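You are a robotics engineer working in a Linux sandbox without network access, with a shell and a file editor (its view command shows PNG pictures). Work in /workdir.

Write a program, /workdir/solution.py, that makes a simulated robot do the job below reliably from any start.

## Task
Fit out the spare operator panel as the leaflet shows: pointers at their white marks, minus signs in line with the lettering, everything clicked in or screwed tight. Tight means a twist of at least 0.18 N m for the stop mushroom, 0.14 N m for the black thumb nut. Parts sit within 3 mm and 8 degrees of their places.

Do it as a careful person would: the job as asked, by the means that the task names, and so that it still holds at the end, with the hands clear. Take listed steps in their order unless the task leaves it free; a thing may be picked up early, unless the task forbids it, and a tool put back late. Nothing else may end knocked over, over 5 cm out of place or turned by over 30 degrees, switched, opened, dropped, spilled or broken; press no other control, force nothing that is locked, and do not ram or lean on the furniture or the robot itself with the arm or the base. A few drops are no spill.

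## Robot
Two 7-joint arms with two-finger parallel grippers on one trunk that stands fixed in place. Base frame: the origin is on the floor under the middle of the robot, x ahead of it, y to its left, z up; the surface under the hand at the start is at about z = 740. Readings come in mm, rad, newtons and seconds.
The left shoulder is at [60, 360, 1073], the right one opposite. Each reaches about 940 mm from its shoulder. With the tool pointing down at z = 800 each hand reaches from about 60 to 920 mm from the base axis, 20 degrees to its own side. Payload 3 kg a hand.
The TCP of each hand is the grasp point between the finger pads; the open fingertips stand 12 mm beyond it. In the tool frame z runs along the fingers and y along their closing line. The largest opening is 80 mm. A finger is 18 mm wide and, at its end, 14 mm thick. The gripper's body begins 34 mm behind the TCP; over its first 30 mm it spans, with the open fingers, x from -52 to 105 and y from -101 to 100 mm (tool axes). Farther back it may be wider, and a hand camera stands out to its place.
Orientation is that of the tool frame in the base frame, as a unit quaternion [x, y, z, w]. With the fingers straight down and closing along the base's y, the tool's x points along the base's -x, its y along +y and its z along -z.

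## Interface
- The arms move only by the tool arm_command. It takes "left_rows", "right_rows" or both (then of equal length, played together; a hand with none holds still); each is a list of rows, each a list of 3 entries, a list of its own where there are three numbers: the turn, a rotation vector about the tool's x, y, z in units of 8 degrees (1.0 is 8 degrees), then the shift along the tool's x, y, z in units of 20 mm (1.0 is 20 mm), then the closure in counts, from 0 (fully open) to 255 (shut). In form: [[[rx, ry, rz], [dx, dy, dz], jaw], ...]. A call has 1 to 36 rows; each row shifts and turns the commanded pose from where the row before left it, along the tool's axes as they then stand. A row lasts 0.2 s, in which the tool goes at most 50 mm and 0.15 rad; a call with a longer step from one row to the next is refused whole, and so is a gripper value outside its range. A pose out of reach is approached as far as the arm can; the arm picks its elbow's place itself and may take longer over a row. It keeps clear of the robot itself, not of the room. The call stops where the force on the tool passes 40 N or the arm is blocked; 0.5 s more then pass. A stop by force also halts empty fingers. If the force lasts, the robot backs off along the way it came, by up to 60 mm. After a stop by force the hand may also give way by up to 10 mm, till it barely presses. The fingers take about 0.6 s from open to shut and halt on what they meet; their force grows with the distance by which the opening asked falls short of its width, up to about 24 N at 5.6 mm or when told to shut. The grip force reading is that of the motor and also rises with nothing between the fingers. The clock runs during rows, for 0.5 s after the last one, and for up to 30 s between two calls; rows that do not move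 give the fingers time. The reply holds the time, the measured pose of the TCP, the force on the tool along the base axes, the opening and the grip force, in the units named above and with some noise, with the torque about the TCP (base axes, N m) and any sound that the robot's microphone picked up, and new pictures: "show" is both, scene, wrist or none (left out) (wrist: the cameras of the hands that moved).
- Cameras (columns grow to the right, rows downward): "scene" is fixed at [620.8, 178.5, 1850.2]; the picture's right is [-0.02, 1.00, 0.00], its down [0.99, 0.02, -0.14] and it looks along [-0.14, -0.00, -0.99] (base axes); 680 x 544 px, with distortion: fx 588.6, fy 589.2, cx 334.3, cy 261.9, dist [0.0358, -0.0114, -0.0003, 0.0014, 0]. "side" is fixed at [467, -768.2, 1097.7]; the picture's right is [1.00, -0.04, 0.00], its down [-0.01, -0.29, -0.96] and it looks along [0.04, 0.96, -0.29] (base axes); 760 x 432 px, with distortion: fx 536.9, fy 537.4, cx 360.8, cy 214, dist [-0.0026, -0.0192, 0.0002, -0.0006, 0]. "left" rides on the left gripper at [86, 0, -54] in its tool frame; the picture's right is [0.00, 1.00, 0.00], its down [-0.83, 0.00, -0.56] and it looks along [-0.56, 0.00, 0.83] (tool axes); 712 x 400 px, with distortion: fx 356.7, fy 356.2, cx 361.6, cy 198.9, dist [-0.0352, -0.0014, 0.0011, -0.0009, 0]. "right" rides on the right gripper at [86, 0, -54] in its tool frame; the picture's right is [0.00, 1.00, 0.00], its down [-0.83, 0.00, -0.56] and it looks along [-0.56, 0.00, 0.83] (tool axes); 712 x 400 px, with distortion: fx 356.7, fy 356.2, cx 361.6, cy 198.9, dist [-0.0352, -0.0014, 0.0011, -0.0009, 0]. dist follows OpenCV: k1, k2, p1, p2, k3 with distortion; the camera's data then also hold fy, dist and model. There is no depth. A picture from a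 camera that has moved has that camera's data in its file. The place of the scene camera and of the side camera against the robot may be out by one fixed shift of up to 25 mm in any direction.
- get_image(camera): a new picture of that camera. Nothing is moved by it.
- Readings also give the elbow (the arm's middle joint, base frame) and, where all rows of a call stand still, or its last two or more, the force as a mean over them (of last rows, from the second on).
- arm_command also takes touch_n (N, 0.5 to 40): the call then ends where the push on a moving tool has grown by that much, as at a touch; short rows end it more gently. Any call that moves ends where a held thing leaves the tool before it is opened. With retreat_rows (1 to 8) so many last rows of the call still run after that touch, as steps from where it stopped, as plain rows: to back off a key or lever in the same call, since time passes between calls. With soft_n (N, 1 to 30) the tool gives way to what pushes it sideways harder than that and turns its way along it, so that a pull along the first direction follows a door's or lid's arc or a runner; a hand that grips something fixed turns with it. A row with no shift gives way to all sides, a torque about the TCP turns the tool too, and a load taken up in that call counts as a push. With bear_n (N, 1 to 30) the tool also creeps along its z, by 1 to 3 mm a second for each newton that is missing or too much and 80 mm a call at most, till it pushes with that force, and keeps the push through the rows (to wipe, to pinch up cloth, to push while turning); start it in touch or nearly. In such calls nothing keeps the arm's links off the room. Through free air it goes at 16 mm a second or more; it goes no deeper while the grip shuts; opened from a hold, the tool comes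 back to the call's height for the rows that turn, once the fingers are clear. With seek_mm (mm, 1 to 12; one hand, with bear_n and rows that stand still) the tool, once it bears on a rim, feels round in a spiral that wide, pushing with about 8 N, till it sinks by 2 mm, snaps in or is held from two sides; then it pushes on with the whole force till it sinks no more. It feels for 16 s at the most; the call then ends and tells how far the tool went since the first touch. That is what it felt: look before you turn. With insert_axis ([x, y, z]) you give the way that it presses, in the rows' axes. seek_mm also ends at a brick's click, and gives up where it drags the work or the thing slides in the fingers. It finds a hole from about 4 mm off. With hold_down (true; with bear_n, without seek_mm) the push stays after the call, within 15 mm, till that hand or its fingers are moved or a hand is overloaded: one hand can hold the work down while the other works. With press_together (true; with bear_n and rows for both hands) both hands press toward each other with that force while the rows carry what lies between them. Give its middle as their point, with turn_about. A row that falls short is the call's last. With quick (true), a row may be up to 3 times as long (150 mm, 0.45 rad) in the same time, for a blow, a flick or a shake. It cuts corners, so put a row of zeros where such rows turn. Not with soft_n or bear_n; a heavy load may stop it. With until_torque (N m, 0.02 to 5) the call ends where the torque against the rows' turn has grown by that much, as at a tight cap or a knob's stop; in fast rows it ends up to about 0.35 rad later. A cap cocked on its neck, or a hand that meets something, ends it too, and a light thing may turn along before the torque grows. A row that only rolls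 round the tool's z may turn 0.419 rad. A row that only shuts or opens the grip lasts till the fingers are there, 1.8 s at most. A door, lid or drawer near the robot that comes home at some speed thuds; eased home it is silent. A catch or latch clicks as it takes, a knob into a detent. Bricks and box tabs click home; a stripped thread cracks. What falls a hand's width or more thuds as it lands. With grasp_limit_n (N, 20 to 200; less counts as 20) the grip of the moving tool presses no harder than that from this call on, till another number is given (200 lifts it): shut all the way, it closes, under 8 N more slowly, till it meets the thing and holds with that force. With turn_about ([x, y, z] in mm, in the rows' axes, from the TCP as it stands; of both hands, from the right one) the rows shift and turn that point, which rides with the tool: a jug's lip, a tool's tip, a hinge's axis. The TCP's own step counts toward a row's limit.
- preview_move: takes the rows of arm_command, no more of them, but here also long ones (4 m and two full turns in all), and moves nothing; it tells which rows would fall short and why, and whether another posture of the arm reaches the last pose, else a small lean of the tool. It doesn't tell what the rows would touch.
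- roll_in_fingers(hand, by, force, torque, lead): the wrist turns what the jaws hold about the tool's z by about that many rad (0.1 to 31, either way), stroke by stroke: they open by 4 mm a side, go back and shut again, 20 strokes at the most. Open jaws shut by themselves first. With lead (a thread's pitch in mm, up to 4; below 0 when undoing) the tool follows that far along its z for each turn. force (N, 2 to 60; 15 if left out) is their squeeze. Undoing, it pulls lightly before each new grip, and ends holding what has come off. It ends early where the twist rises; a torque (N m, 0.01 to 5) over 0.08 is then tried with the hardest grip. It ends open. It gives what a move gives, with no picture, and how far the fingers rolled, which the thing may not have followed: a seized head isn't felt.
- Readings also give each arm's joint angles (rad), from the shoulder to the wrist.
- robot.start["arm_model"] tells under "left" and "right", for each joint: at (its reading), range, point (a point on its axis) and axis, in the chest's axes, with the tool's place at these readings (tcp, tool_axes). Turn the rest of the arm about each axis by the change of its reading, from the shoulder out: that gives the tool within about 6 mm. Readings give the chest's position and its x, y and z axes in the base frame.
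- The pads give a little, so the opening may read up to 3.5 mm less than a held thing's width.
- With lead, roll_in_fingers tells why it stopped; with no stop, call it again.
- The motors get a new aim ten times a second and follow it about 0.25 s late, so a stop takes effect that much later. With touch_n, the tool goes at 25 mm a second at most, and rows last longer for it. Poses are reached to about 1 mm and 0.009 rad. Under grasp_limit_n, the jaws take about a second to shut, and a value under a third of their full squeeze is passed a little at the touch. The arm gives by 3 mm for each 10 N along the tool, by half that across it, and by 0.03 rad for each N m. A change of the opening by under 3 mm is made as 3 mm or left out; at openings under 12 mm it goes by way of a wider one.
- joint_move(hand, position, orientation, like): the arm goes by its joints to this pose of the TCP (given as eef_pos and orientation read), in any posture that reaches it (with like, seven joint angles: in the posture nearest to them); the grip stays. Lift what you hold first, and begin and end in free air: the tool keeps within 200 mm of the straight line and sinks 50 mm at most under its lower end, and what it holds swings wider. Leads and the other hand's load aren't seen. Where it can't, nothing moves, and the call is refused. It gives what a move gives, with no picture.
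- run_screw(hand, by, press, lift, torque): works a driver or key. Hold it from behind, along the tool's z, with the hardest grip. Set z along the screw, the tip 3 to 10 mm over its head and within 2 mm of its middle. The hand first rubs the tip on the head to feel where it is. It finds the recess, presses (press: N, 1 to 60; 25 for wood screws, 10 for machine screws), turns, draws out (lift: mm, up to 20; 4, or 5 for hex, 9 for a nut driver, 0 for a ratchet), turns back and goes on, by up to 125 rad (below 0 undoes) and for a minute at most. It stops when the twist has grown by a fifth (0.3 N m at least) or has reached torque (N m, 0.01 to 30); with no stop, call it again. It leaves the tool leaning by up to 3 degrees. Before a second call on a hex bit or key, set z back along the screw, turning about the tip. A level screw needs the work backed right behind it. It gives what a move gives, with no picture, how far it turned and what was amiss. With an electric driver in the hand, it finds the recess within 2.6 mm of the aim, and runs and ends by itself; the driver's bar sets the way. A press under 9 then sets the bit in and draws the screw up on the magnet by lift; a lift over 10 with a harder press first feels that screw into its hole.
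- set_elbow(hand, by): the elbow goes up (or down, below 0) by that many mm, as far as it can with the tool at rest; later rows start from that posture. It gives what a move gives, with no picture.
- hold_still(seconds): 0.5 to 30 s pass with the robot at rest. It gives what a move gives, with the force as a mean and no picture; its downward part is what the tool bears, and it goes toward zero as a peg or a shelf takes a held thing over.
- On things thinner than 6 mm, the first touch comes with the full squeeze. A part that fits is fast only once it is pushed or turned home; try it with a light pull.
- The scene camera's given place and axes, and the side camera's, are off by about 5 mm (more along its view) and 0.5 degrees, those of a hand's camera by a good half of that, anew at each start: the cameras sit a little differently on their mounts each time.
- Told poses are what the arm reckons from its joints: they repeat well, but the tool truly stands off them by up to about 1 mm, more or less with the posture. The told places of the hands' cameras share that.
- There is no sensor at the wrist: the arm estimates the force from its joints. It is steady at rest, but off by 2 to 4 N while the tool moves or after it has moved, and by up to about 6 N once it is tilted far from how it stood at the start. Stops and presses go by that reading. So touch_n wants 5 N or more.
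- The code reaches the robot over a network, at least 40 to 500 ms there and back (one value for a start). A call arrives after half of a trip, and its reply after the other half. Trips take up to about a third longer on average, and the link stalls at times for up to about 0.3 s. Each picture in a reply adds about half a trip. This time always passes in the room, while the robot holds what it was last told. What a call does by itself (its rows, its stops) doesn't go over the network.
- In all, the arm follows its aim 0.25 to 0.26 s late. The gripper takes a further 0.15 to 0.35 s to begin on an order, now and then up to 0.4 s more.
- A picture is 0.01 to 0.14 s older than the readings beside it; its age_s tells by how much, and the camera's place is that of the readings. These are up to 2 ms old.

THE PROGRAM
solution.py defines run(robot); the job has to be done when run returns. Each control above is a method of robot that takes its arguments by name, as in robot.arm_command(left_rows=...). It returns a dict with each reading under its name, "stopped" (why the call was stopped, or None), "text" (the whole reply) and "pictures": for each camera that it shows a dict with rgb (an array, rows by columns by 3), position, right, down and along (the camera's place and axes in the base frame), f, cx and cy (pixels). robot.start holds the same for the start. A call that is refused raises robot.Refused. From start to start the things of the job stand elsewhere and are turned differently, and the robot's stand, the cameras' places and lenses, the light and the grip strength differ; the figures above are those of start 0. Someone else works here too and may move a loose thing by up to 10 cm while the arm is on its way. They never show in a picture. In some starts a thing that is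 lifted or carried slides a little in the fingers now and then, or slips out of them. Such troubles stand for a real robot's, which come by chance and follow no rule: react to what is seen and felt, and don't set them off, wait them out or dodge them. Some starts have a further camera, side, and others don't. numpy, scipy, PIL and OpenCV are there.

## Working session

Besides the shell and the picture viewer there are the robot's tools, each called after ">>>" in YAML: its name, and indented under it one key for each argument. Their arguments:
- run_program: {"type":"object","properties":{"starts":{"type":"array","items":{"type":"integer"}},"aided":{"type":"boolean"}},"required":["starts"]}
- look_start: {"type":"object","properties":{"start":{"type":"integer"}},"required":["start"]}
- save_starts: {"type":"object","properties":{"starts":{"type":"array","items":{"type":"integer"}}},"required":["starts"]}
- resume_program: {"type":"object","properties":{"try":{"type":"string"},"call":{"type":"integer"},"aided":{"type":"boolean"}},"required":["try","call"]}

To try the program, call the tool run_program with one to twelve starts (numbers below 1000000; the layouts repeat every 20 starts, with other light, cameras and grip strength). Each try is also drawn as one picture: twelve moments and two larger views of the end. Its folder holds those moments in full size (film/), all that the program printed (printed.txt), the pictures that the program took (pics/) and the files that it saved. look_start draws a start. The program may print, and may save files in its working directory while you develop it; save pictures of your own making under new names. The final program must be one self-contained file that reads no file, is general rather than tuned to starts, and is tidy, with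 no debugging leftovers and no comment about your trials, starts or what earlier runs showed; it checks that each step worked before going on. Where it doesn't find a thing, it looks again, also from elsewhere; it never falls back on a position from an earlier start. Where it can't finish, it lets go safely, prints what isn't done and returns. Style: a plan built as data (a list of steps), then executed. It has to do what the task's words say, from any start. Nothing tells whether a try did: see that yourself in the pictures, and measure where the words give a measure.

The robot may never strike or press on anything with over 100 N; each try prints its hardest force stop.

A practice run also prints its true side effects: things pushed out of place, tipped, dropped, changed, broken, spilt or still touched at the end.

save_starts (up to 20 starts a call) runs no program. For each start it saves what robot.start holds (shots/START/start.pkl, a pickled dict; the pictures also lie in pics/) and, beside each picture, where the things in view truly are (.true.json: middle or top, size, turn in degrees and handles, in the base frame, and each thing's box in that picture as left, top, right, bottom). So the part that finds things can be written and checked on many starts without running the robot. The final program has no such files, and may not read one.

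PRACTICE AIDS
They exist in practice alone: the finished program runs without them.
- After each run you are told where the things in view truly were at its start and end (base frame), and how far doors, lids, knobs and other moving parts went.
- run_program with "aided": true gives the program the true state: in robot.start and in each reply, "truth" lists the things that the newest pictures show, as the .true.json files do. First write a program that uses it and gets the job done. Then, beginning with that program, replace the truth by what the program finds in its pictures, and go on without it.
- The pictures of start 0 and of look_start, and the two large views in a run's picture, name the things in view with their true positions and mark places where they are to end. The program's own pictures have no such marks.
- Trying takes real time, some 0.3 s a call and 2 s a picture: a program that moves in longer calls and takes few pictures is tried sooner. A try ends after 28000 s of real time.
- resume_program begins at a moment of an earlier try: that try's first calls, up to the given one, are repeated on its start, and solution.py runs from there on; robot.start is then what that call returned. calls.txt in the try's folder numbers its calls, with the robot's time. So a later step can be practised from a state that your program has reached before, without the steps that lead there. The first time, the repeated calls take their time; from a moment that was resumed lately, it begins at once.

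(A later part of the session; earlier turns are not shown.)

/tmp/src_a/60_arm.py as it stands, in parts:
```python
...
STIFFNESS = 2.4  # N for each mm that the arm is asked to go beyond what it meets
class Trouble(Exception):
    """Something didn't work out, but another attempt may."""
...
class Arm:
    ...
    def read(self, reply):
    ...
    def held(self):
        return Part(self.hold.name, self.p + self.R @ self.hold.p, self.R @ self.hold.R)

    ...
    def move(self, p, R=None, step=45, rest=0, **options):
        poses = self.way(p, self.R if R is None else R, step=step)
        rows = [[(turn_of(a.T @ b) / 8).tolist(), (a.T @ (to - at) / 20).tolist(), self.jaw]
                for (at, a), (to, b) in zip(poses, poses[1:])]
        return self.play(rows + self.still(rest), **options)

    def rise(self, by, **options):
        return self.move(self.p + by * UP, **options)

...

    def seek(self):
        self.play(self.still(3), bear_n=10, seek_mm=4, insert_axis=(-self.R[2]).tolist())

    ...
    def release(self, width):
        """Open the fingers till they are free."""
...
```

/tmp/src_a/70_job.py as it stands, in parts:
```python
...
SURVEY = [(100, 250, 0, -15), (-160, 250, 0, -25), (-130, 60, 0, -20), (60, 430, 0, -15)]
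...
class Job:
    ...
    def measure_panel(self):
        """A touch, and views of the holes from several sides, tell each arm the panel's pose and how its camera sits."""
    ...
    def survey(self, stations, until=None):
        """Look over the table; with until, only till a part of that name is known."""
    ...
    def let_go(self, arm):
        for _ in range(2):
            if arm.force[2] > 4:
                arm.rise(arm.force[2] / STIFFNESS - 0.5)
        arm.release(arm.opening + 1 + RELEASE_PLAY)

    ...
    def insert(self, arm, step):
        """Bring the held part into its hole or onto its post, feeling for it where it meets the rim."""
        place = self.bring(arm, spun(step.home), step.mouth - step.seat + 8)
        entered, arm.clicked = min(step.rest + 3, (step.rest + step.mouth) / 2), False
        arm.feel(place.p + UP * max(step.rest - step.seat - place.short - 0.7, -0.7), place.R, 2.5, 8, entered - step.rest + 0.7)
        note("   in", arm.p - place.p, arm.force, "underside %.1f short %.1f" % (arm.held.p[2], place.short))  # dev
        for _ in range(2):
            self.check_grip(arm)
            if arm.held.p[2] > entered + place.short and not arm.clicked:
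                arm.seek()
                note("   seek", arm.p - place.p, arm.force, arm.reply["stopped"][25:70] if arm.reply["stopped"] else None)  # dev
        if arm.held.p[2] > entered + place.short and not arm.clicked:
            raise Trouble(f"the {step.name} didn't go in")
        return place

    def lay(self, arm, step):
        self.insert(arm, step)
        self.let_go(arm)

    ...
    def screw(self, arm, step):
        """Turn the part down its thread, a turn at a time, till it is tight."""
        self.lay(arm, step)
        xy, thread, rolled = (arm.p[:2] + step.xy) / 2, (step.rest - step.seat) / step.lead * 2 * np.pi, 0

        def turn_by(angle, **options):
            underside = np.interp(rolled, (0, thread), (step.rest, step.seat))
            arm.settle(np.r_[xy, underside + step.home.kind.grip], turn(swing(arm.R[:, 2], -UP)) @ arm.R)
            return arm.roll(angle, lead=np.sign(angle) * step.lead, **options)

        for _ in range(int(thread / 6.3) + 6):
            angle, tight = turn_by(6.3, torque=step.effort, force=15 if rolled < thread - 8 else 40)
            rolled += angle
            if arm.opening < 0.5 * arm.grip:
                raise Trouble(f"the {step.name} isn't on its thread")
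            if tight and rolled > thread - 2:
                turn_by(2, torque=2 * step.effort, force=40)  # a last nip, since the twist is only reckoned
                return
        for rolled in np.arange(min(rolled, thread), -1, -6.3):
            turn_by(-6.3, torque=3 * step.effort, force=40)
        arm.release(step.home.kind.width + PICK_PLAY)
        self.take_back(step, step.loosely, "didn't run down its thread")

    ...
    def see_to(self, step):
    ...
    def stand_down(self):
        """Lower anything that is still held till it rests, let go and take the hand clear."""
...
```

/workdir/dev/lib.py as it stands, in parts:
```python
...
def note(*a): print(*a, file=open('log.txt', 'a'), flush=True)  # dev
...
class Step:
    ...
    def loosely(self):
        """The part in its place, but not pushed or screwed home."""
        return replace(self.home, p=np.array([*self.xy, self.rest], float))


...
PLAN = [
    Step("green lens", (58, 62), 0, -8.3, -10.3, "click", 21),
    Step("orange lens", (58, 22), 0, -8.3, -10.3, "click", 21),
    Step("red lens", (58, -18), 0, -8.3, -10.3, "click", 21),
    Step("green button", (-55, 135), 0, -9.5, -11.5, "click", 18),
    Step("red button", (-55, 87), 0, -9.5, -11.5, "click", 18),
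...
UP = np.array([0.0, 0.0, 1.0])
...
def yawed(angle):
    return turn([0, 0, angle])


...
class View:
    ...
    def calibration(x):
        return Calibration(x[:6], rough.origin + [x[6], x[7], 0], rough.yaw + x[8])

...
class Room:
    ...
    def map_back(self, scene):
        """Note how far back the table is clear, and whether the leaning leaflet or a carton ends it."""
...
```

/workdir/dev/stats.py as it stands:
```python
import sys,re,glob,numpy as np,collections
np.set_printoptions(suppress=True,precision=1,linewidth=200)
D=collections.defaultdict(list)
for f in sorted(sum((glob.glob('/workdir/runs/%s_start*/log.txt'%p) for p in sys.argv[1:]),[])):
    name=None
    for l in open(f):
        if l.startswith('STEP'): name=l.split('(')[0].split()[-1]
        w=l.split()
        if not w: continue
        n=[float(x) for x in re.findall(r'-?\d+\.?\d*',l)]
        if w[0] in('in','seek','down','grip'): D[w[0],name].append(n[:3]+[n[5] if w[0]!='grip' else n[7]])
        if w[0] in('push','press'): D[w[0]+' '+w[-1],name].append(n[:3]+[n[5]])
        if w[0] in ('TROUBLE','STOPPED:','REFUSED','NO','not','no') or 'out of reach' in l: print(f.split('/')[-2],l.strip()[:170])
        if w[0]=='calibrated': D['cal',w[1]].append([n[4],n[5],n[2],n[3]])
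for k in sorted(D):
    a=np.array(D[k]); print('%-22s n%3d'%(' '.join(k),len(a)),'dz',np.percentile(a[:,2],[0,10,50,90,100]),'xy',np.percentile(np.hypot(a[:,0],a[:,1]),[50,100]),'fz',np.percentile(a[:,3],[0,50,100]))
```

>>> run_program:
  starts: [316,314]

```text
start 316: the program ran to its end; ended at 559 s after 313 calls; force stops 2, the hardest at 43 N; side effects: none; picture: runs/048_start316/film.png
truly, at the start (base frame, mm): stop collar middle [504.0, 426.0, 745.0], turned 63.0 degrees; scale ring middle [795.0, -456.0, 744.0], turned -147.0 degrees; hand feed wheel middle [454.0, -389.0, 748.0], turned -101.0 degrees; green lamp lens middle [404.0, 227.0, 751.0], turned 0.0 degrees; orange lamp lens middle [694.0, 18.0, 751.0], turned 59.0 degrees; red lamp lens middle [284.0, 252.0, 751.0], turned -57.0 degrees; green push button middle [522.0, 344.0, 753.0], turned 97.0 degrees; red push button middle [667.0, 181.0, 753.0], turned 125.0 degrees; white push button middle [720.0, 117.0, 753.0], turned 24.0 degrees; blue push button middle [512.0, 230.0, 753.0], turned -76.0 degrees; pointer knob middle [593.0, 215.0, 749.0], turned -25.0 degrees; pointer knob middle [389.0, 63.0, 749.0], turned -82.0 degrees; pointer knob middle [634.0, -360.0, 749.0], turned 89.0 degrees; white plus keycap middle [720.0, -189.0, 750.0], turned 79.0 degrees; yellow minus keycap middle [674.0, -249.0, 750.0], turned -5.0 degrees; yellow minus keycap middle [399.0, -228.0, 750.0], turned -172.0 degrees
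truly, at the end (base frame, mm): stop collar middle [504.0, 426.0, 745.0], turned 63.0 degrees; scale ring middle [525.0, -162.0, 790.0], turned -147.0 degrees; hand feed wheel middle [525.0, -161.0, 804.0], turned -101.0 degrees; green lamp lens middle [404.0, 227.0, 751.0], turned 0.0 degrees; orange lamp lens middle [694.0, 18.0, 751.0], turned 59.0 degrees; red lamp lens middle [284.0, 252.0, 751.0], turned -57.0 degrees; green push button middle [522.0, 344.0, 753.0], turned 97.0 degrees; red push button middle [667.0, 181.0, 753.0], turned 125.0 degrees; white push button middle [720.0, 117.0, 753.0], turned 24.0 degrees; blue push button middle [512.0, 230.0, 753.0], turned -76.0 degrees; pointer knob middle [593.0, 215.0, 749.0], turned -25.0 degrees; pointer knob middle [389.0, 63.0, 749.0], turned -82.0 degrees; pointer knob middle [634.0, -360.0, 749.0], turned 89.0 degrees; white plus keycap middle [720.0, -189.0, 750.0], turned 79.0 degrees; yellow minus keycap middle [674.0, -249.0, 750.0], turned -5.0 degrees; yellow minus keycap middle [399.0, -228.0, 750.0], turned -172.0 degrees
4.5 d): it sank and bears again, or is held from two sides; the commanded pose is now t []
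   seek [ 1.1 -1.3 35.9] tilt 6.1 [ 0.9 -0.1 -0.6] w 24.5 d): it sank and bears again, or is held from two sides; the commanded pose is now t []
   pull [ 1.2 -1.2 41.5] tilt 6.0 [ 0.3 -1.3 -1.5] w 24.5  []
trial 0 0 20 0 0
   in [ 0.3 -0.4 35. ] tilt 0.2 [ 1.8 -1.5 -1.2] w 24.5 d): the force on the tool changed by as much as was asked; the commanded pose now l []
   turned [-0.1 -0.4 34.8] tilt 0.1 [-0.4 -2.7 -0.2] w 24.5  []
   pull [-0.1 -0.4 34.8] tilt 0.1 [ 0.7 -1.9 -3.6] w 24.5 d): the force on the tool changed by as much as was asked; the commanded pose now l []
   back [ 0.2 -0.6 35. ] tilt 0.3 [ 1.9 -0.8 -1. ] w 24.5  []
   pull [-0.2 -0.7 41. ] tilt 0.3 [-0.1 -1.1 -2. ] w 24.5  []
trial 0 10 0 0 2
   in [ 0.2 -0.8 35.6] tilt 10.3 [ 0.3 -1.6 -0.9] w 24.5 d): the force on the tool changed by as much as was asked; the commanded pose now l []
   seek [ 0.5 -1.5 34.7] tilt 10.4 [ 0.2 -1.1 -0.8] w 24.5 d): it sank and bears again, or is held from two sides; the commanded pose is now t []
   seek [ 0.6 -1.5 34.6] tilt 10.5 [ 0.9 -0.1 -1.7] w 24.5 d): it sank and bears again, or is held from two sides; the commanded pose is now t []
   pull [ 1.  -1.3 40.3] tilt 10.5 [ 0.3 -1.  -2.8] w 24.5  []
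trial 0 0 45 0 0
   in [-0.1 -0.3 35. ] tilt 0.2 [ 1.4 -0.4 -1.5] w 24.5 d): the force on the tool changed by as much as was asked; the commanded pose now l []
   turned [-0.6  0.1 35. ] tilt 0.1 [-2.7 -4.   1.3] w 24.5  []
   pull [-1.   0.  41.6] tilt 0.4 [ 1.8 -0.3 -1.7] w 24.5  []
trial 0 0 90 0 0
   in [-0.8  0.7 34.6] tilt 0.4 [ 0.6 -0.9 -1.3] w 24.5 d): the force on the tool changed by as much as was asked; the commanded pose now l []
   turned [-0.   1.8 34.3] tilt 0.5 [-3.7  0.7  3.6] w 24.5  []
   pull [-0.2  1.8 34.3] tilt 0.6 [-0.8  0.7 -0.8] w 24.5 d): the force on the tool changed by as much as was asked; the commanded pose now l []
   back [-0.6  1.7 34.4] tilt 0.5 [-3.1  0.2 -0.8] w 24.5  []
   pull [-0.6  1.7 34.4] tilt 0.5 [-1.2 -0.1 -2. ] w 24.5 d): the force on the tool changed by as much as was asked; the commanded pose now l []
   back [-0.8  1.2 34.5] tilt 0.4 [ 0.4 -1.1 -0.9] w 24.5  []
   pull [-0.9  1.3 34.5] tilt 0.5 [ 0.5 -0.9 -1.5] w 24.5 d): the force on the tool changed by as much as was asked; the commanded pose now l []
   back [-0.9  0.6 34.6] tilt 0.9 [ 1.3 -0.1 -2.1] w 24.5  []
   pull [-1.1  0.6 40.9] tilt 0.9 [-0.4 -0.9 -2.7] w 24.5  []

start 314: the program crashed; ended at 272 s after 158 calls; force stops 1, the hardest at 40 N; side effects: op nut is still touched; picture: runs/048_start314/film.png
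truly, at the start (base frame, mm): stop collar middle [687.0, 286.0, 745.0], turned -75.0 degrees; scale ring middle [660.0, -245.0, 744.0], turned -8.0 degrees; hand feed wheel middle [505.0, -332.0, 748.0], turned 178.0 degrees; green lamp lens middle [529.0, 490.0, 751.0], turned -139.0 degrees; orange lamp lens middle [804.0, 405.0, 751.0], turned 156.0 degrees; red lamp lens middle [650.0, 358.0, 751.0], turned 49.0 degrees; green push button middle [711.0, 206.0, 753.0], turned -131.0 degrees; red push button middle [439.0, 133.0, 753.0], turned -121.0 degrees; white push button middle [591.0, 313.0, 753.0], turned -167.0 degrees; blue push button middle [733.0, 75.0, 753.0], turned -113.0 degrees; pointer knob middle [562.0, 412.0, 749.0], turned 128.0 degrees; pointer knob middle [486.0, 394.0, 749.0], turned -58.0 degrees; pointer knob middle [404.0, -46.0, 749.0], turned 119.0 degrees; white plus keycap middle [390.0, 2.0, 750.0], turned 153.0 degrees; yellow minus keycap middle [702.0, -128.0, 750.0], turned -122.0 degrees; yellow minus keycap middle [640.0, -159.0, 750.0], turned -25.0 degrees
truly, at the end (base frame, mm): stop collar middle [687.0, 286.0, 745.0], turned -75.0 degrees; scale ring middle [525.0, -62.0, 790.0], turned -9.0 degrees; hand feed wheel middle [525.0, -62.0, 804.0], turned 178.0 degrees; green lamp lens middle [529.0, 490.0, 751.0], turned -139.0 degrees; orange lamp lens middle [804.0, 405.0, 751.0], turned 156.0 degrees; red lamp lens middle [650.0, 358.0, 751.0], turned 49.0 degrees; green push button middle [711.0, 206.0, 753.0], turned -131.0 degrees; red push button middle [439.0, 133.0, 753.0], turned -121.0 degrees; white push button middle [591.0, 313.0, 753.0], turned -167.0 degrees; blue push button middle [733.0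, 75.0, 753.0], turned -113.0 degrees; pointer knob middle [562.0, 412.0, 749.0], turned 128.0 degrees; pointer knob middle [486.0, 394.0, 749.0], turned -58.0 degrees; pointer knob middle [404.0, -46.0, 749.0], turned 119.0 degrees; white plus keycap middle [390.0, 2.0, 750.0], turned 153.0 degrees; yellow minus keycap middle [702.0, -128.0, 750.0], turned -122.0 degrees; yellow minus keycap middle [640.0, -159.0, 750.0], turned -25.0 degrees
Trying again: the scale ring isn't where it was.
trial 0 0 0 1 0
   in [-0.6  0.1 33.7] tilt 0.4 [ 0.2 -0.5 -0.4] w 24.6 d): the force on the tool changed by as much as was asked; the commanded pose now l []
   pull fast [-0.7 -1.2 38.8] tilt 0.9 [ 4.2  0.  -4.8] w 24.4 d): the force on the tool passed its limit at 40 N (the readings are from after the []
trial 0 0 0 1 2
Traceback (most recent call last):
  File "solution.py", line 1817, in run
    place = job.bring(arm, spun(step.home), step.mouth - step.seat + 8)
  File "solution.py", line 1584, in bring
    self.travel(arm, hover, place.R)
    ~~~~~~~~~~~^^^^^^^^^^^^^^^^^^^^^
  File "solution.py", line 1320, in travel
    raise Trouble("the hand didn't get down to its place")
<run_path>.Trouble: the hand didn't get down to its place
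```

```bash
cd /workdir; cp dev/final_a.py solution.py; cut -c1-150 runs/048_start316/printed.txt | head -45; grep -B2 -A12 "STEP thumb" runs/048_start316/log.txt | head -5; grep -n "hold\|STOPPED\|calibrated\|grip" runs/048_start316/log.txt | cut -c1-220; grep "hold\|STOPPED\|calibrated\|grip" runs/048_start314/log.txt | cut -c1-220;  grep "calibrated" runs/047_start31*/log.txt | cut -c1-220
```

```text
trial 0 0 0 1 0
   in [ 0.8  0.  34.1] tilt 0.3 [ 1.7 -0.1  1.4] w 24.8  []
   pull fast [ 0.4 -0.2 35.7] tilt 0.3 [ 5.2 -0.9 -4.7] w 24.8 d): the force on the tool passed its limit at 40 N (the readings are from after the []
   back [ 0.3  0.2 36.4] tilt 0.4 [ 2.9 -1.2 -1.7] w 24.8  []
   pull [-0.3  0.  41.9] tilt 0.3 [ 0.4 -0.7 -2.2] w 24.8  []
trial 0 0 0 1 2
   in [ 0.6  0.1 34.1] tilt 0.3 [2.7 1.  1.1] w 24.8  []
   seek [ 0.6  0.  34.1] tilt 0.2 [ 1.7 -0.3 -1.3] w 24.8 d): it sank and bears again, or is held from two sides; the commanded pose is now t []
   seek [ 0.7  0.1 34. ] tilt 0.4 [ 0.8  0.6 -0.7] w 24.8 d): it sank and bears again, or is held from two sides; the commanded pose is now t []
   pull fast [-0.8 -0.7 37.6] tilt 0.5 [ 4.8 -0.7 -2.5] w 24.5 d): the force on the tool passed its limit at 43 N (the readings are from after the []
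   back [-0.6 -2.  37.7] tilt 0.4 [ 2.8 -4.1 -2.1] w 24.5  []
   pull [-1.1 -2.5 44.8] tilt 0.4 [ 0.6 -0.7 -2.2] w 24.5  []
trial 0 0 3 1 0
   in [-0.2 -0.4 40.7] tilt 0.2 [ 0.1 -1.  -0.3] w 24.5 d): the force on the tool changed by as much as was asked; the commanded pose now l []
   turned [-0.1 -0.6 40.4] tilt 0.1 [-0.5 -4.1  1. ] w 24.5  []
   pull fast [-0.3 -0.1 68.6] tilt 0.1 [ 0.8 -1.1 -1.6] w 24.5  []
trial 3 0 0 0 2
   in [-0.4 -0.4 37.5] tilt 2.9 [ 0.3 -1.  -0.9] w 24.5 d): the force on the tool changed by as much as was asked; the commanded pose now l []
   seek [-0.2 -1.8 35.3] tilt 2.8 [ 1.5 -6.3  7.9] w 24.5  []
   seek [-0.3 -2.  35.3] tilt 2.8 [ 0.  -0.3 -1.5] w 24.5 d): it sank and bears again, or is held from two sides; the commanded pose is now t []
   pull [ 0.3 -1.3 40.3] tilt 2.8 [ 0.9  1.1 -1.5] w 24.5  []
trial 0 3 0 0 2
   in [ 0.1 -0.6 37. ] tilt 3.1 [-1.2 -2.  -1.2] w 24.5 d): the force on the tool changed by as much as was asked; the commanded pose now l []
   seek [-0.6 -1.  35.1] tilt 1.7 [-10.8   8.9   7.8] w 24.5  []
   seek [-0.6 -1.  35.1] tilt 2.1 [0.4 0.7 0.6] w 24.5 d): it sank and bears again, or is held from two sides; the commanded pose is now t []
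   pull [-0.2 -0.9 40.9] tilt 2.2 [ 0.3 -0.4 -1. ] w 24.5  []
trial 0 0 8 0 0
   in [ 0.2 -0.9 34.9] tilt 0.4 [ 0.4 -1.2  0.6] w 24.5 d): the force on the tool changed by as much as was asked; the commanded pose now l []
   turned [-0.1 -0.8 34.9] tilt 0.4 [ 0.5 -1.7  3.3] w 24.5  []
   pull [-0.1 -0.8 34.9] tilt 0.4 [ 0.7 -1.3  0.2] w 24.5 d): the force on the tool changed by as much as was asked; the commanded pose now l []
   back [ 0.7 -1.  35.2] tilt 0.2 [ 3.  -0.5 -1.7] w 24.5  []
   pull [-0.1 -0.1 40.7] tilt 0.2 [-0.6  0.5 -2.3] w 24.5  []
trial 6 0 0 0 2
   in [ 0.5 -0.6 36.1] tilt 6.4 [-0.5 -1.7 -0.6] w 24.5 d): the force on the tool changed by as much as was asked; the commanded pose now l []
   seek [ 0.1  0.4 35.4] tilt 6.7 [ 0.2 -1.7  0.1] w 24.5 d): it sank and bears again, or is held from two sides; the commanded pose is now t []
   seek [ 0.  -1.4 35.1] tilt 8.0 [ 0.1  0.1 -0.3] w 24.5 d): it sank and bears again, or is held from two sides; the commanded pose is now t []
   pull [ 0.5 -1.3 36.4] tilt 8.0 [ 2.3  1.3 -1.4] w 24.5 d): the force on the tool changed by as much as was asked; the commanded pose now l []
   back [ 1.4 -0.6 36.6] tilt 8.1 [ 5.  -1.  -2.5] w 24.5  []
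   pull [ 1.6 -0.1 43. ] tilt 8.2 [-0.1 -0.6 -1.6] w 24.5  []
trial 0 6 0 0 2
   in [ 0.7 -0.6 36.9] tilt 6.1 [ 0.6 -2.1 -1.2] w 24.5 d): the force on the tool changed by as much as was asked; the commanded pose now l []
   seek [ 1.1 -1.3 36. ] tilt 6.1 [ 1.7 -0.8 -1.1] w 24.5 d): it sank and bears again, or is held from two sides; the commanded pose is now t []
   seek [ 1.1 -1.3 35.9] tilt 6.1 [ 0.9 -0.1 -0.6] w 24.5 d): it sank and bears again, or is held from two sides; the commanded pose is now t []
   pull [ 1.2 -1.2 41.5] tilt 6.0 [ 0.3 -1.3 -1.5] w 24.5  []
trial 0 0 20 0 0
3:calibrated left [574.6 -48.4 786.5] 0.17 0.09 6 [-0.9 -1.   2.   0.1 -0.2  0.1]
8:calibrated right [575.1 -50.7 786.4] -0.07 0.17 6 [ 0.5  0.6 -2.8 -0.2  0.1  0. ]
14:   grip [ 0.2  0.  -0.1] w 57.0 of 57.3 [ 1.2  0.6 -0.2] 37.0
15:   hold [-0.  -1.   0.4] share 0.69 w 57.0 
23:   grip [ 0.5 -0.4  0.1] w 44.6 of 45.5 [ 0.4 -0.1 -1.1] 36.7
24:   hold [-0.  -0.9  0.1] share 0.67 w 44.6 
31:   grip [-0.5 -0.7  0. ] w 24.8 of 25.5 [ 1.2 -1.  -1.6] 37.0
32:   hold [-0.  -0.8 -0.2] share 0.78 w 24.8 
33:   STOPPED: stopped in row 1 (right hand): the force on the tool passed its limit at 40 N (the readings are from after the stop); the commande [ -50.  -111.3   52. ] [ 5.2 -0.9 -4.7]
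34:   hold [ 0.  -0.2  1.6] share 0.90 w 24.8 
35:   STOPPED: stopped in row 1 (right hand): the force on the tool passed its limit at 43 N (the readings are from after the stop); the commande [ -51.6 -112.2   55.5] [ 4.8 -0.7 -2.5]
36:   hold [0.  0.1 1.7] share 0.39 w 24.5 
37:   hold [0.  0.5 2.5] share 0.66 w 24.5 
38:   hold [0.  0.3 0. ] share 0.60 w 24.5 
39:   hold [ 0.  -0.5  0.4] share 0.76 w 24.5 
40:   hold [0.  0.6 0.1] share 0.70 w 24.5 
41:   hold [-0.   0.4 -0.4] share 0.82 w 24.5 
42:   hold [0.  0.2 3.2] share 0.59 w 24.5 
43:   hold [0.  0.4 0.4] share 0.90 w 24.5 
44:   hold [-0.  -0.1 -0.2] share 0.24 w 24.5 
45:   hold [ 0.  -1.   0.6] share 0.36 w 24.5 
calibrated left [575.   50.9 786.4] 0.15 0.13 6 [ 2.6 -1.8 -2.2  0.1 -0.1  0.1]
calibrated right [576.   48.9 786.6] 0.02 0.17 6 [ 0.8 -5.3 -5.3  0.1 -0.1 -0.1]
   grip [ 0.2 -0.1 -0.3] w 56.8 of 57.3 [ 1.7  0.8 -2.4] 38.5
   hold [ 0.  -0.8 -0.2] share 0.48 w 56.8 
   grip [ 0.3  0.3 -0.2] w 44.7 of 45.5 [ 2.8 -1.3 -1.5] 39.0
   hold [ 0.  -0.8 -0.4] share 0.51 w 44.7 
   grip [ 0.5  0.8 -0.1] w 24.6 of 25.5 [ 1.3 -2.2 -1.3] 38.9
   hold [ 0.  -0.7 -0.1] share 0.83 w 24.6 
   STOPPED: stopped in row 1 (right hand): the force on the tool passed its limit at 40 N (the readings are from after the stop); the commande [ -50.9 -112.1   55.1] [ 4.2  0.  -4.8]
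runs/047_start314/log.txt:calibrated left [574.9  51.  786.5] -0.08 0.11 6 [ 2.6 -1.7 -2.3  0.  -0.1 -0.2]
runs/047_start314/log.txt:calibrated right [576.   48.9 786.5] -0.09 0.14 6 [ 0.9 -5.1 -5.1  0.2 -0.  -0.2]
runs/047_start316/log.txt:calibrated left [574.8 -48.4 786.5] 0.12 0.09 6 [-1.  -0.8  1.7  0.1 -0.2  0.1]
runs/047_start316/log.txt:calibrated right [575.  -50.8 786.5] -0.03 0.18 6 [ 0.4  0.8 -3.  -0.2  0.2  0. ]
```

```bash
cd /workdir; python3 dev/stats.py 041 037 029 | grep -v TROUBLE | grep "push\|press\|seek\|^cal"; grep -l "passed its limit" runs/*/log.txt; grep -B4 -A1 "passed its limit" runs/02[469]*/log.txt runs/03*/log.txt runs/04[0-3]*/log.txt | cut -c1-230 | tail -60
```

```text
cal left               n 22 dz [784.6 786.  786.3 786.7 787. ] xy [6. 6.] fz [-0.3 -0.   0.1]
cal right              n 22 dz [785.4 785.8 786.3 786.6 786.7] xy [6. 6.] fz [-0.3 -0.   0.2]
press True button      n  1 dz [0. 0. 0. 0. 0.] xy [0.5 0.5] fz [23.9 23.9 23.9]
push False button      n  2 dz [-1.3 -1.3 -1.3 -1.3 -1.3] xy [0.2 0.2] fz [16.3 18.4 20.4]
push False knob        n 28 dz [-0.9 -0.2  0.6  1.4  1.9] xy [1.1 3.4] fz [13.6 18.4 22.4]
push False lens        n 38 dz [0.4 0.7 1.1 1.7 2.9] xy [0.5 2.1] fz [14.2 17.7 20.5]
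push True button       n 79 dz [-1.2 -0.7 -0.2  0.2  3.3] xy [0.4 1.7] fz [10.6 16.3 27.5]
push True keycap       n 74 dz [-0.7 -0.4  0.3  1.   2.1] xy [1.  3.4] fz [ 8.9 15.6 21.3]
push True knob         n 67 dz [-3.7 -2.3 -0.5  0.4  1. ] xy [1.1 3.7] fz [13.3 19.7 26.2]
push True lens         n 65 dz [-2.2 -1.   0.2  0.9  3.2] xy [0.4 2.2] fz [14.2 22.8 29.2]
seek button            n 10 dz [-0.9 -0.5  0.2  0.7  1.1] xy [1.  2.3] fz [-1.1  1.2  3.1]
seek keycap            n 15 dz [-1.7 -1.5 -0.2  1.4  1.7] xy [2.6 3.4] fz [-0.9  1.3  4.1]
seek knob              n 30 dz [-0.7 -0.   0.6  2.   2.9] xy [1.4 3.6] fz [-0.8  2.3  4.8]
seek lens              n 16 dz [0.3 0.7 1.2 2.2 3.2] xy [0.7 2. ] fz [-1.   1.6  4.1]
runs/022_start1/log.txt
runs/022_start10/log.txt
runs/022_start14/log.txt
runs/023_start6/log.txt
runs/024_start100/log.txt
runs/024_start108/log.txt
runs/026_start205/log.txt
runs/026_start207/log.txt
runs/026_start210/log.txt
runs/026_start215/log.txt
runs/042_start207/log.txt
runs/042_start285/log.txt
runs/042_start297/log.txt
runs/043_start294/log.txt
runs/048_start314/log.txt
runs/048_start316/log.txt
--
runs/026_start215/log.txt-   grip [0.3 0.4 0.3] w 20.9 of 22.0 [ 0.2  2.5 -0.2] 33.3
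runs/026_start215/log.txt-   reposed [ 58.   21.6 100. ] [ 0.1  1.   0.5  1.  -0.5  1.2 -0.5] [ 0.4  1.   0.   1.1 -0.   1.1 -0.7]
runs/026_start215/log.txt-   hold [-0.  -0.8 -0.7] share 0.54 w 20.9 | true-est [-1.1 -1.5 -0.4] dyaw -77.1 tilt 1
runs/026_start215/log.txt-   in [ 0.2 -0.  10.2] [ 2.4  1.6 -1.6] underside -0.1 short 0.0
runs/026_start215/log.txt:   STOPPED: stopped in row 3 (left hand): the force on the tool passed its limit at 40 N (the readings are from after the stop); the commanded [58.4 23.7 17.2] [ 3.6  1.5 -0.8]
runs/026_start215/log.txt:   seek [-0.5  1.7  2.9] [ 3.6  1.5 -0.8] nd): the force on the tool passed its limit a
runs/026_start215/log.txt-   push [-0.4  1.7  2.8] [-7.3  6.  19.3] False
--
runs/026_start215/log.txt-   reposed [119.6 117.4  79.7] [-0.1  0.9  0.4  1.4 -0.7  0.4 -2.6] [ 0.2  0.9 -0.   1.5 -0.   0.3 -3.1]
runs/026_start215/log.txt-   sight [183.7 104.7 -34.8] tilt 94 agreement 1.56 match 0.88 n 17 | true-est [-2.7  1.3 -0.2] dyaw 11.0 tilt 94
runs/026_start215/log.txt-  move left [183.7 104.7 -34.8] cost 17.5 yaw -193 pitch -30 w 29 doubt 0.0 -> [-295.9  -13.4  -33.9] pitch 30
runs/026_start215/log.txt-   agree [-0.3  0.5  0. ] turn -1.9 share 0.66 match 0.96 | true-est [-2.8  0.8 -0.2] dyaw 12.9 tilt 94
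runs/026_start215/log.txt:   STOPPED: stopped in row 8 (left hand): the force on the tool passed its limit at 40 N (the readings are from after the stop); the commanded [183.2 104.7 -26. ] [ 0.4  0.8 -0.3]
runs/026_start215/log.txt-TROUBLE the fingers met something on their way to the red lens
--
runs/026_start215/log.txt-  move left [183.4 104.7 -34.8] cost 19.0 yaw -193 pitch -30 w 29 doubt 0.0 -> [-286.4   -3.3  -33.9] pitch 30
runs/026_start215/log.txt-   sight [183.3 104.4 -34.8] tilt 94 agreement 1.67 match 0.87 n 17 | true-est [-2.3  1.6 -0.2] dyaw 11.0 tilt 94
runs/026_start215/log.txt-  move left [183.3 104.4 -34.8] cost 19.5 yaw -193 pitch -30 w 29 doubt 0.0 -> [-286.4   -3.1  -33.9] pitch 30
runs/026_start215/log.txt-   agree [0.2 0.9 0. ] turn -1.8 share 0.65 match 0.96 | true-est [-2.9  0.8 -0.2] dyaw 12.7 tilt 94
runs/026_start215/log.txt:   STOPPED: stopped in row 8 (left hand): the force on the tool passed its limit at 40 N (the readings are from after the stop); the commanded [184.4 104.9 -26.2] [-0.9  1.7  1.2]
runs/026_start215/log.txt-TROUBLE the fingers met something on their way to the red lens
--
runs/026_start215/log.txt-   agree [-0.1  0.9  0. ] turn 0.0 share 0.66 match 0.91 | true-est [-0.6  0.6 -0.7] dyaw 171.0 tilt 0
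runs/026_start215/log.txt-   grip [-0.5  0.1  0.6] w 56.9 of 57.3 [-1.6 -0.2  3.4] 33.4
runs/026_start215/log.txt-   hold [0.  0.6 0.2] share 0.66 w 56.9 | true-est [0.  1.5 0.6] dyaw 171.0 tilt 0
runs/026_start215/log.txt-   in [ 0.5  0.5 -0. ] [-2.4 -1.6  0.4] underside -0.0 short 0.0
runs/026_start215/log.txt:   STOPPED: stopped in row 1 (right hand): the force on the tool passed its limit at 40 N (the readings are from after the stop); the commande [ -49.  -112.2   14.7] [-1.6 -2.3 -1.4]
runs/026_start215/log.txt-   agree [-0.1  0.3  0. ] turn 0.0 share 0.73 match 0.62 | true-est [ 0.1  0.7 -0.6] dyaw 126.0 tilt 0
--
runs/042_start207/log.txt:   STOPPED: stopped in row 9 (left hand): the force on the tool passed its limit at 40 N (the readings are from after the stop); the commanded [ -2.  143.3  12.5] [-1.8  0.4 -0.9]
runs/042_start207/log.txt-   touch 12.399999999999977 [ -2.1 143.4  12.4] [-3.9  0.9  6.4]
--
runs/042_start285/log.txt-  move right [ -14.  -134.5    8.7] cost 8.0 yaw -138 pitch -40 w 57 doubt 1.0 -> [ -50. -112.    0.] pitch 32
runs/042_start285/log.txt-   sight [ -15.4 -136.1    8.7] tilt 8 agreement 1.40 match 0.58 n 5 
runs/042_start285/log.txt-  move right [ -15.4 -136.1    8.7] cost 8.6 yaw -139 pitch -50 w 57 doubt 1.0 -> [ -50. -112.    0.] pitch 42
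runs/042_start285/log.txt-   agree [ 0.  -0.2  0. ] turn -1.9 share 0.50 match 0.81 
runs/042_start285/log.txt:   STOPPED: stopped in row 2 (right hand): the force on the tool passed its limit at 41 N (the readings are from after the stop); the commande [ -15.2 -137.6   40.3] [ 1.1 -2.7  4.4]
runs/042_start285/log.txt-TROUBLE the fingers met something on their way to the scale ring
--
runs/042_start297/log.txt-   agree [-0.2 -0.6  0. ] turn -1.9 share 0.73 match 0.97 
runs/042_start297/log.txt-   grip [ 0.5 -0.  -0. ] w 22.2 of 24.4 [ 0.6 -1.   1.5] 32.0
runs/042_start297/log.txt-   hold [-0.6 -0.7 -0. ] share 0.59 w 22.2 
runs/042_start297/log.txt-   down [ 0.   0.6 -1.8] [-0.6 -0.4  2.5] short 0.0
runs/042_start297/log.txt:   STOPPED: stopped in row 1 (left hand): the force on the tool passed its limit at 40 N (the readings are from after the stop); the commanded [ 24.7 325.1 -34. ] [ 0.8 -1.5 -0.4]
runs/042_start297/log.txt-  move left [ 25.  325.  -34.8] cost 6.4 yaw -158 pitch -40 w 22 doubt 0.0 -> [ -3. 143.   0.] pitch 54
--
runs/043_start294/log.txt-  move left [ 48.3 125.8  28.8] cost 0.5 yaw 75 pitch -0 w 40 doubt 0.0 -> [ 48.  126.   10.1] pitch 0
runs/043_start294/log.txt-   agree [-0.1 -0.1  0. ] turn 0.0 share 0.96 match 0.93 
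runs/043_start294/log.txt-   grip [-0.5  0.2 -0.3] w 38.6 of 39.6 [-4.7  0.7 -0.1] 23.1
runs/043_start294/log.txt-TROUBLE the hand didn't get down to its place
runs/043_start294/log.txt:   STOPPED: stopped in row 1 (left hand): the force on the tool passed its limit at 41 N (the readings are from after the stop); the commanded [ 47.8 125.9  48.4] [-2.9 -1.3 -3.1]
runs/043_start294/log.txt-   STOPPED: stopped in row 1 (left hand): the held thing left the tool; the commanded pose is now the measured one [ 46.5 126.7  60.2] [-4.   1.7  0. ]
--
runs/043_start294/log.txt-   sight [ 48.5 126.1  28.8] tilt 0 agreement 1.95 match 0.97 n 3 
runs/043_start294/log.txt-  move left [ 48.5 126.1  28.8] cost 0.6 yaw -210 pitch -0 w 40 doubt 0.0 -> [ 48.  126.   10.1] pitch 0
runs/043_start294/log.txt-   agree [-0.  -0.1  0. ] turn 0.0 share 0.95 match 0.97 
runs/043_start294/log.txt-   grip [-0.3 -0.7  0.2] w 38.6 of 39.6 [-6.3 -0.6  0.1] 22.9
runs/043_start294/log.txt:   STOPPED: stopped in row 1 (left hand): the force on the tool passed its limit at 40 N (the readings are from after the stop); the commanded [ 47.  126.   45.1] [-3.6 -1.  -1. ]
runs/043_start294/log.txt-TROUBLE the hand was stopped on its way
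```

```bash
cd /workdir; cat > /tmp/seq.py <<'E'
import sys
for d in sys.argv[1:]:
    L=[l.split() for l in open(d+'/calls.txt') if l[0].isdigit()]
    t0=0; line=[]
    print('==',d)
    for l in L:
        t=float(l[1]); k=l[3]
        if k=='get_image': print(l[0].rjust(4),' '.join(line)); line=[]
        else: line.append(('%.1f'%(t-t0))+{'arm_command':'','joint_move':'J','roll_in_fingers':'R'}[k])
        t0=t
E
python3 /tmp/seq.py runs/045_start314 | awk 'NF>6'; python3 /tmp/seq.py runs/045_start319 | awk 'NF>6'
```

```text
  13 2.4 3.0 3.2 1.4 1.6 1.5 1.6
  34 6.0 1.8J 3.1 3.7 3.7 1.4 1.7 1.5 1.7
  75 4.2 4.1 1.2 1.0 1.0 1.0
  89 1.3 1.0 1.0 2.3 1.6 1.0 3.4 1.0 2.3J 3.7 1.0 1.1 1.0
  98 1.0 1.0 1.1 2.3 1.6 1.4 1.3 2.2
 122 1.3 1.0 1.0 2.0 1.4 1.0 1.3 2.1 1.0 1.0 1.0
 132 1.1 1.0 1.0 2.3 2.4 0.8 0.8 1.5 0.9
 142 12.4 4.1 1.2 1.0 1.0 1.1
 153 1.3 1.0 2.3 1.6 1.1 2.4 3.7 1.0 1.0 1.0
 162 1.1 2.2 0.8 1.8 0.8 3.5 6.9 2.1J
 178 1.3 2.2 1.6 1.2 3.6 1.8 0.9
 188 1.0 1.0 1.0 1.0 2.4 1.6 1.5 1.5 5.5
 213 1.2 1.1 1.0 2.0 1.6 0.8 1.4 2.0 1.0 1.0 1.0
 224 1.1 1.0 1.1 1.8 1.4 2.4 0.8 0.8 1.6 1.0
 243 1.3 1.0 1.0 2.4 1.6 1.1 5.4 1.8 1.0 1.0 1.0
 267 1.3 1.0 1.0 2.0 1.6 0.9 1.4 1.9 1.0 1.0 1.0
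 276 1.1 1.0 2.2 2.4 0.8 0.8 1.7 1.0
 296 1.2 1.0 1.0 1.8 1.6 1.1 1.8 1.9 1.0 1.0 1.0
 305 1.1 1.0 1.0 2.4 2.4 0.8 1.6 1.0
 325 1.2 1.1 0.9 2.1 1.5 1.1 1.8 1.6 1.0 1.0 1.0
 334 1.1 1.0 1.0 2.4 2.0 0.8 2.1 1.0
 354 1.2 1.0 1.0 1.8 1.6 1.1 1.9 1.5 1.0 1.0 1.0
 363 1.1 1.0 1.0 2.4 2.3 0.8 1.6 1.0
 383 1.3 1.2 1.0 1.8 1.4 1.0 1.8 1.9 1.0 1.0 1.0
 392 1.1 1.0 1.0 2.4 2.2 0.9 1.4 1.0
 411 1.4 1.0 1.0 2.0 1.6 1.1 4.4 1.2 1.0 1.0
 422 1.1 1.0 1.0 2.1 1.3 5.9 2.2 0.8 1.6 1.0
 441 1.3 1.0 1.0 2.0 1.4 1.0 4.3 1.0 1.8J 3.6
 452 1.2 1.0 1.0 1.9 1.6 2.7 0.8 0.8 1.6 1.0
 471 1.3 1.0 1.0 1.7 1.5 1.0 2.9 1.6 1.0 1.0
 483 1.1 1.0 1.0 2.0 1.2 6.4 2.4 1.6 0.8 1.4 1.1
 502 1.3 1.0 1.8 1.6 1.0 2.0 1.7 1.0 1.0
 510 1.1 2.0 2.3 0.7 0.9 1.6 1.2
 527 1.2 1.0 1.0 1.8 1.7 1.2 1.8 2.8
 536 1.1 1.0 1.0 2.1 2.2 0.8 1.4 1.0
 557 1.3 1.0 1.1 1.8 1.6 1.0 2.4 1.7 1.2 1.0 1.0
 566 1.0 1.0 2.3 2.5 0.8 0.8 2.0 1.0
 586 1.3 1.1 1.0 1.8 1.6 1.2 1.6 1.6 1.0 1.0 1.0
 613 1.2 1.0 1.0 1.6 2.5 1.3 2.0 1.6 1.0 1.0 1.0
 620 1.1 1.0 1.1 4.5 1.7 1.0
 642 1.3 1.0 1.0 1.6 1.6 1.3 1.3 1.5 1.0 1.0 1.1
 649 1.1 1.0 1.0 3.2 1.6 1.0
 670 1.1 1.0 1.0 3.8 1.4 1.3
 687 2.2 1.6 1.1 1.6 1.1 1.0 1.0 1.0
 710 1.1 1.0 1.0 2.0 1.6 1.0 1.0 1.0 20.3R 1.0 1.1 1.0 30.2R 1.0 1.0 1.0 29.0R 1.0 1.0 13.0R 12.7R 0.8
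 729 1.3 1.0 1.0 1.8 1.5 1.1 1.7 1.0
 758 1.1 1.0 1.0 1.9 1.4 1.0 1.0 1.0 29.2R 1.0 1.1 29.1R 1.0 1.0 1.1 29.3R 1.0 1.0 29.6R 1.2 1.0 29.2R 1.1 1.0 36.7R 1.1 13.0R 0.8
  13 2.7 3.0 3.8 1.5 1.6 1.6 1.8
  35 6.2 1.0 3.1 3.1 3.9 1.7 1.7 1.0 2.0
  90 1.3 1.1 1.0 2.3 1.6 1.1 7.9 1.0 1.9 1.0 1.1 1.0
 101 1.1 1.1 1.0 1.1 2.4 1.5 1.4 2.5 7.9 1.5
 119 1.4 1.0 1.0 2.1 1.4 1.0 2.0 2.3 1.0 1.1 1.0
 130 1.1 2.0 1.3 5.8 2.5 1.6 0.9 0.9 1.4 1.0
 153 1.3 1.1 1.1 2.2 1.7 1.0 1.7 3.9 1.0 1.0 1.1
 165 1.2 1.1 1.0 2.5 1.6 0.9 3.5 5.0 1.0 3.5 1.0
 172 2.8 4.2 1.3 1.0 1.1 1.0
 183 1.4 1.0 1.1 2.2 1.7 1.3 4.2 1.0 2.0J 5.5
 207 1.3 1.0 1.1 2.0 1.6 0.9 1.5 2.0 1.1 1.0 1.1
 218 1.2 1.0 1.1 2.2 2.5 1.8 0.9 0.8 1.7 1.0
 229 3.6 4.2 1.2 1.1 1.1 1.0
 238 1.3 1.0 1.1 2.4 1.6 1.1 3.7 1.8
 247 1.1 1.0 1.1 2.6 1.6 1.5 2.3 3.0
 265 1.3 1.1 1.0 2.1 1.6 0.9 1.6 1.9 1.1 1.0 1.1
 274 1.2 2.2 2.5 1.6 0.9 0.8 1.9 1.2
 294 1.3 1.1 1.0 1.9 1.6 1.1 1.3 1.5 1.1 1.0 1.1
 304 1.2 1.0 1.0 2.1 1.7 2.2 0.9 2.0 1.1
 335 2.1 1.7 1.1 2.5 1.9 1.0 1.1 1.0
 344 1.1 1.1 1.0 2.5 2.2 0.9 1.6 1.1
 361 1.3 1.1 1.0 2.1 1.6 1.1 2.2 1.5 1.1
 370 1.2 1.1 1.0 2.5 2.0 0.9 1.6 1.1
 389 1.3 1.0 2.1 1.4 1.3 2.3 1.5 1.0 1.0
 398 1.2 1.0 1.1 2.4 2.5 0.8 1.5 1.0
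 417 1.3 1.1 1.1 2.0 1.6 1.1 2.1 1.2 1.1 1.0
 426 1.2 1.0 1.0 2.5 2.6 1.3 1.6 1.1
 447 1.4 1.0 1.1 1.8 1.7 1.0 2.0 1.2 1.1 1.0 1.1
 460 1.2 1.0 1.1 2.1 1.3 3.8 2.4 1.7 0.8 0.9 1.9 1.1
 483 1.4 1.0 1.0 1.9 1.6 1.1 2.5 1.6 1.1 1.0 1.1
 496 1.2 1.0 1.1 1.8 1.5 4.6 2.4 1.7 0.8 0.9 1.6 1.1
 517 1.3 1.1 1.2 1.8 1.7 1.0 1.9 1.6 1.0 1.1 1.1
 525 1.2 2.3 2.3 0.8 0.9 1.4 1.1
 534 2.9 4.2 1.3 1.1 1.0 1.1
 546 1.3 1.1 1.0 1.7 1.7 1.0 3.0 2.3 1.0 1.1 1.1
 555 1.2 1.0 1.1 2.2 2.2 0.9 1.7 1.0
 572 1.4 1.0 1.1 1.8 1.7 1.0 1.3 1.7
 582 1.2 1.0 1.1 2.2 2.3 0.8 0.9 1.6 1.1
 599 1.3 1.1 1.0 1.9 1.6 1.1 2.0 2.1
 608 1.1 1.1 1.0 2.0 1.4 4.6 1.6 1.1
 627 1.3 1.1 1.0 1.7 1.6 1.5 1.9 1.7 1.0 1.1 1.0
 634 1.1 1.1 1.0 4.7 1.6 1.1
 655 1.3 1.0 1.1 1.6 1.7 1.3 1.0 1.6 1.1 1.0 1.1
 662 1.1 1.1 1.1 3.2 1.6 1.1
 684 1.4 1.0 1.1 2.0 2.0 1.3 1.6 1.7 1.0 1.1 1.0
 691 1.1 1.1 1.0 3.9 1.6 1.1
 713 1.3 1.0 1.1 2.0 1.6 1.3 2.2 1.2 1.1 1.0 1.0
 735 1.2 1.0 1.0 1.9 1.4 1.1 1.1 19.7R 1.1 1.0 1.0 29.1R 1.0 1.1 1.0 38.8R 1.0 1.1 1.1 12.7R 0.8
 756 1.3 1.1 1.8 1.7 1.3 2.4 2.4 1.1 1.0 1.1
 789 1.2 1.0 1.1 1.9 1.4 1.1 1.0 1.1 27.4R 1.0 1.1 1.0 27.4R 1.0 1.1 1.0 27.4R 1.0 1.1 27.4R 1.1 1.0 1.1 27.7R 1.1 1.0 36.7R 1.0 1.1 1.0 9.7R 0.9
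```

```bash
cd /workdir/dev; cat > /tmp/edit.py <<'E'
def sub(f, a, b):
    s = open(f).read(); assert s.count(a) == 1, (f, a, s.count(a)); open(f, 'w').write(s.replace(a, b))
sub('src/60_arm.py', '''    def seek(self):
''', '''    def unload(self):
        """Rise till the hand barely presses."""
        for _ in range(2):
            if self.force[2] > 4:
                self.rise(self.force[2] / STIFFNESS - 0.5)

    def pulls_off(self):
        """Pull lightly upward; tells whether the held part came along."""
        self.unload()
        before = self.p[2]
        self.rise(6, step=1, rest=2)
        note("   pull %.1f" % (self.p[2] - before), self.force)  # dev
        return self.p[2] > before + 3

    def seek(self):
''')
sub('src/70_job.py', '''        for _ in range(2):
            if arm.force[2] > 4:
                arm.rise(arm.force[2] / STIFFNESS - 0.5)
        arm.release(''', '''        arm.unload()
        arm.release(''')
sub('src/70_job.py', '''        if arm.held.p[2] > entered + place.short and not arm.clicked:
            raise Trouble(f"the {step.name} didn't go in")
''', '''        if arm.held.p[2] > entered + place.short and not arm.clicked:
            if arm.pulls_off() or step.means != "screw":  # else its thread has caught
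                raise Trouble(f"the {step.name} didn't go in")
''')
sub('src/70_job.py', '''        self.lay(arm, step)
        xy, thread''', '''        if np.linalg.norm(arm.held.p - step.loosely.p) > 3:  # else it lies on its post already
            self.insert(arm, step)
        self.let_go(arm)
        xy, thread''')
E
python3 /tmp/edit.py; cat > x_nut.py <<'E'

def run(robot):
    job = Job(robot)
    job.measure_panel()
    for scene in job.survey(SURVEY): job.room.map_back(scene)
    for i in (14, 15, 16): job.see_to(PLAN[i])
    first = int(job.arms[0].calibration.origin[1] > 0)
    plain_seek, plain_bring, plain_insert = Arm.seek, Job.bring, Job.insert
    for step, modes in zip(PLAN[17:], (["high", "caught"], ["high", "left"])[::1 - 2 * first]):
        mode = [None]
        def bring(self, arm, goals, above):
            place = plain_bring(self, arm, goals, above)
            if mode[0] in ("high", "caught") and above > 8.5:
                arm.hold.p = arm.hold.p + arm.R.T @ (2.5 * UP); place.p = place.p - 2.5 * UP
            return place
        def seek(self):
            plain_seek(self)
            if mode[0] == "caught": self.move(self.p - UP, yawed(-10) @ self.R, rest=1)
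        def insert(self, arm, step):
            mode[0] = modes.pop(0) if modes else None
            print(step.name, "mode", mode[0]); note("MODE", mode[0])
            try:
                place = plain_insert(self, arm, step)
                if mode[0] == "left":
                    arm.move(arm.p - UP, yawed(-25) @ arm.R, rest=1); self.let_go(arm); arm.rise(40)
                    raise Trouble("forced: left on its post")
                return place
            finally: mode[0] = None
        Arm.seek, Job.bring, Job.insert = seek, bring, insert
        job.see_to(step); print(step.name, "done")
    job.stand_down()
E
./build.sh x_nut.py
```

```text
(no output)
```

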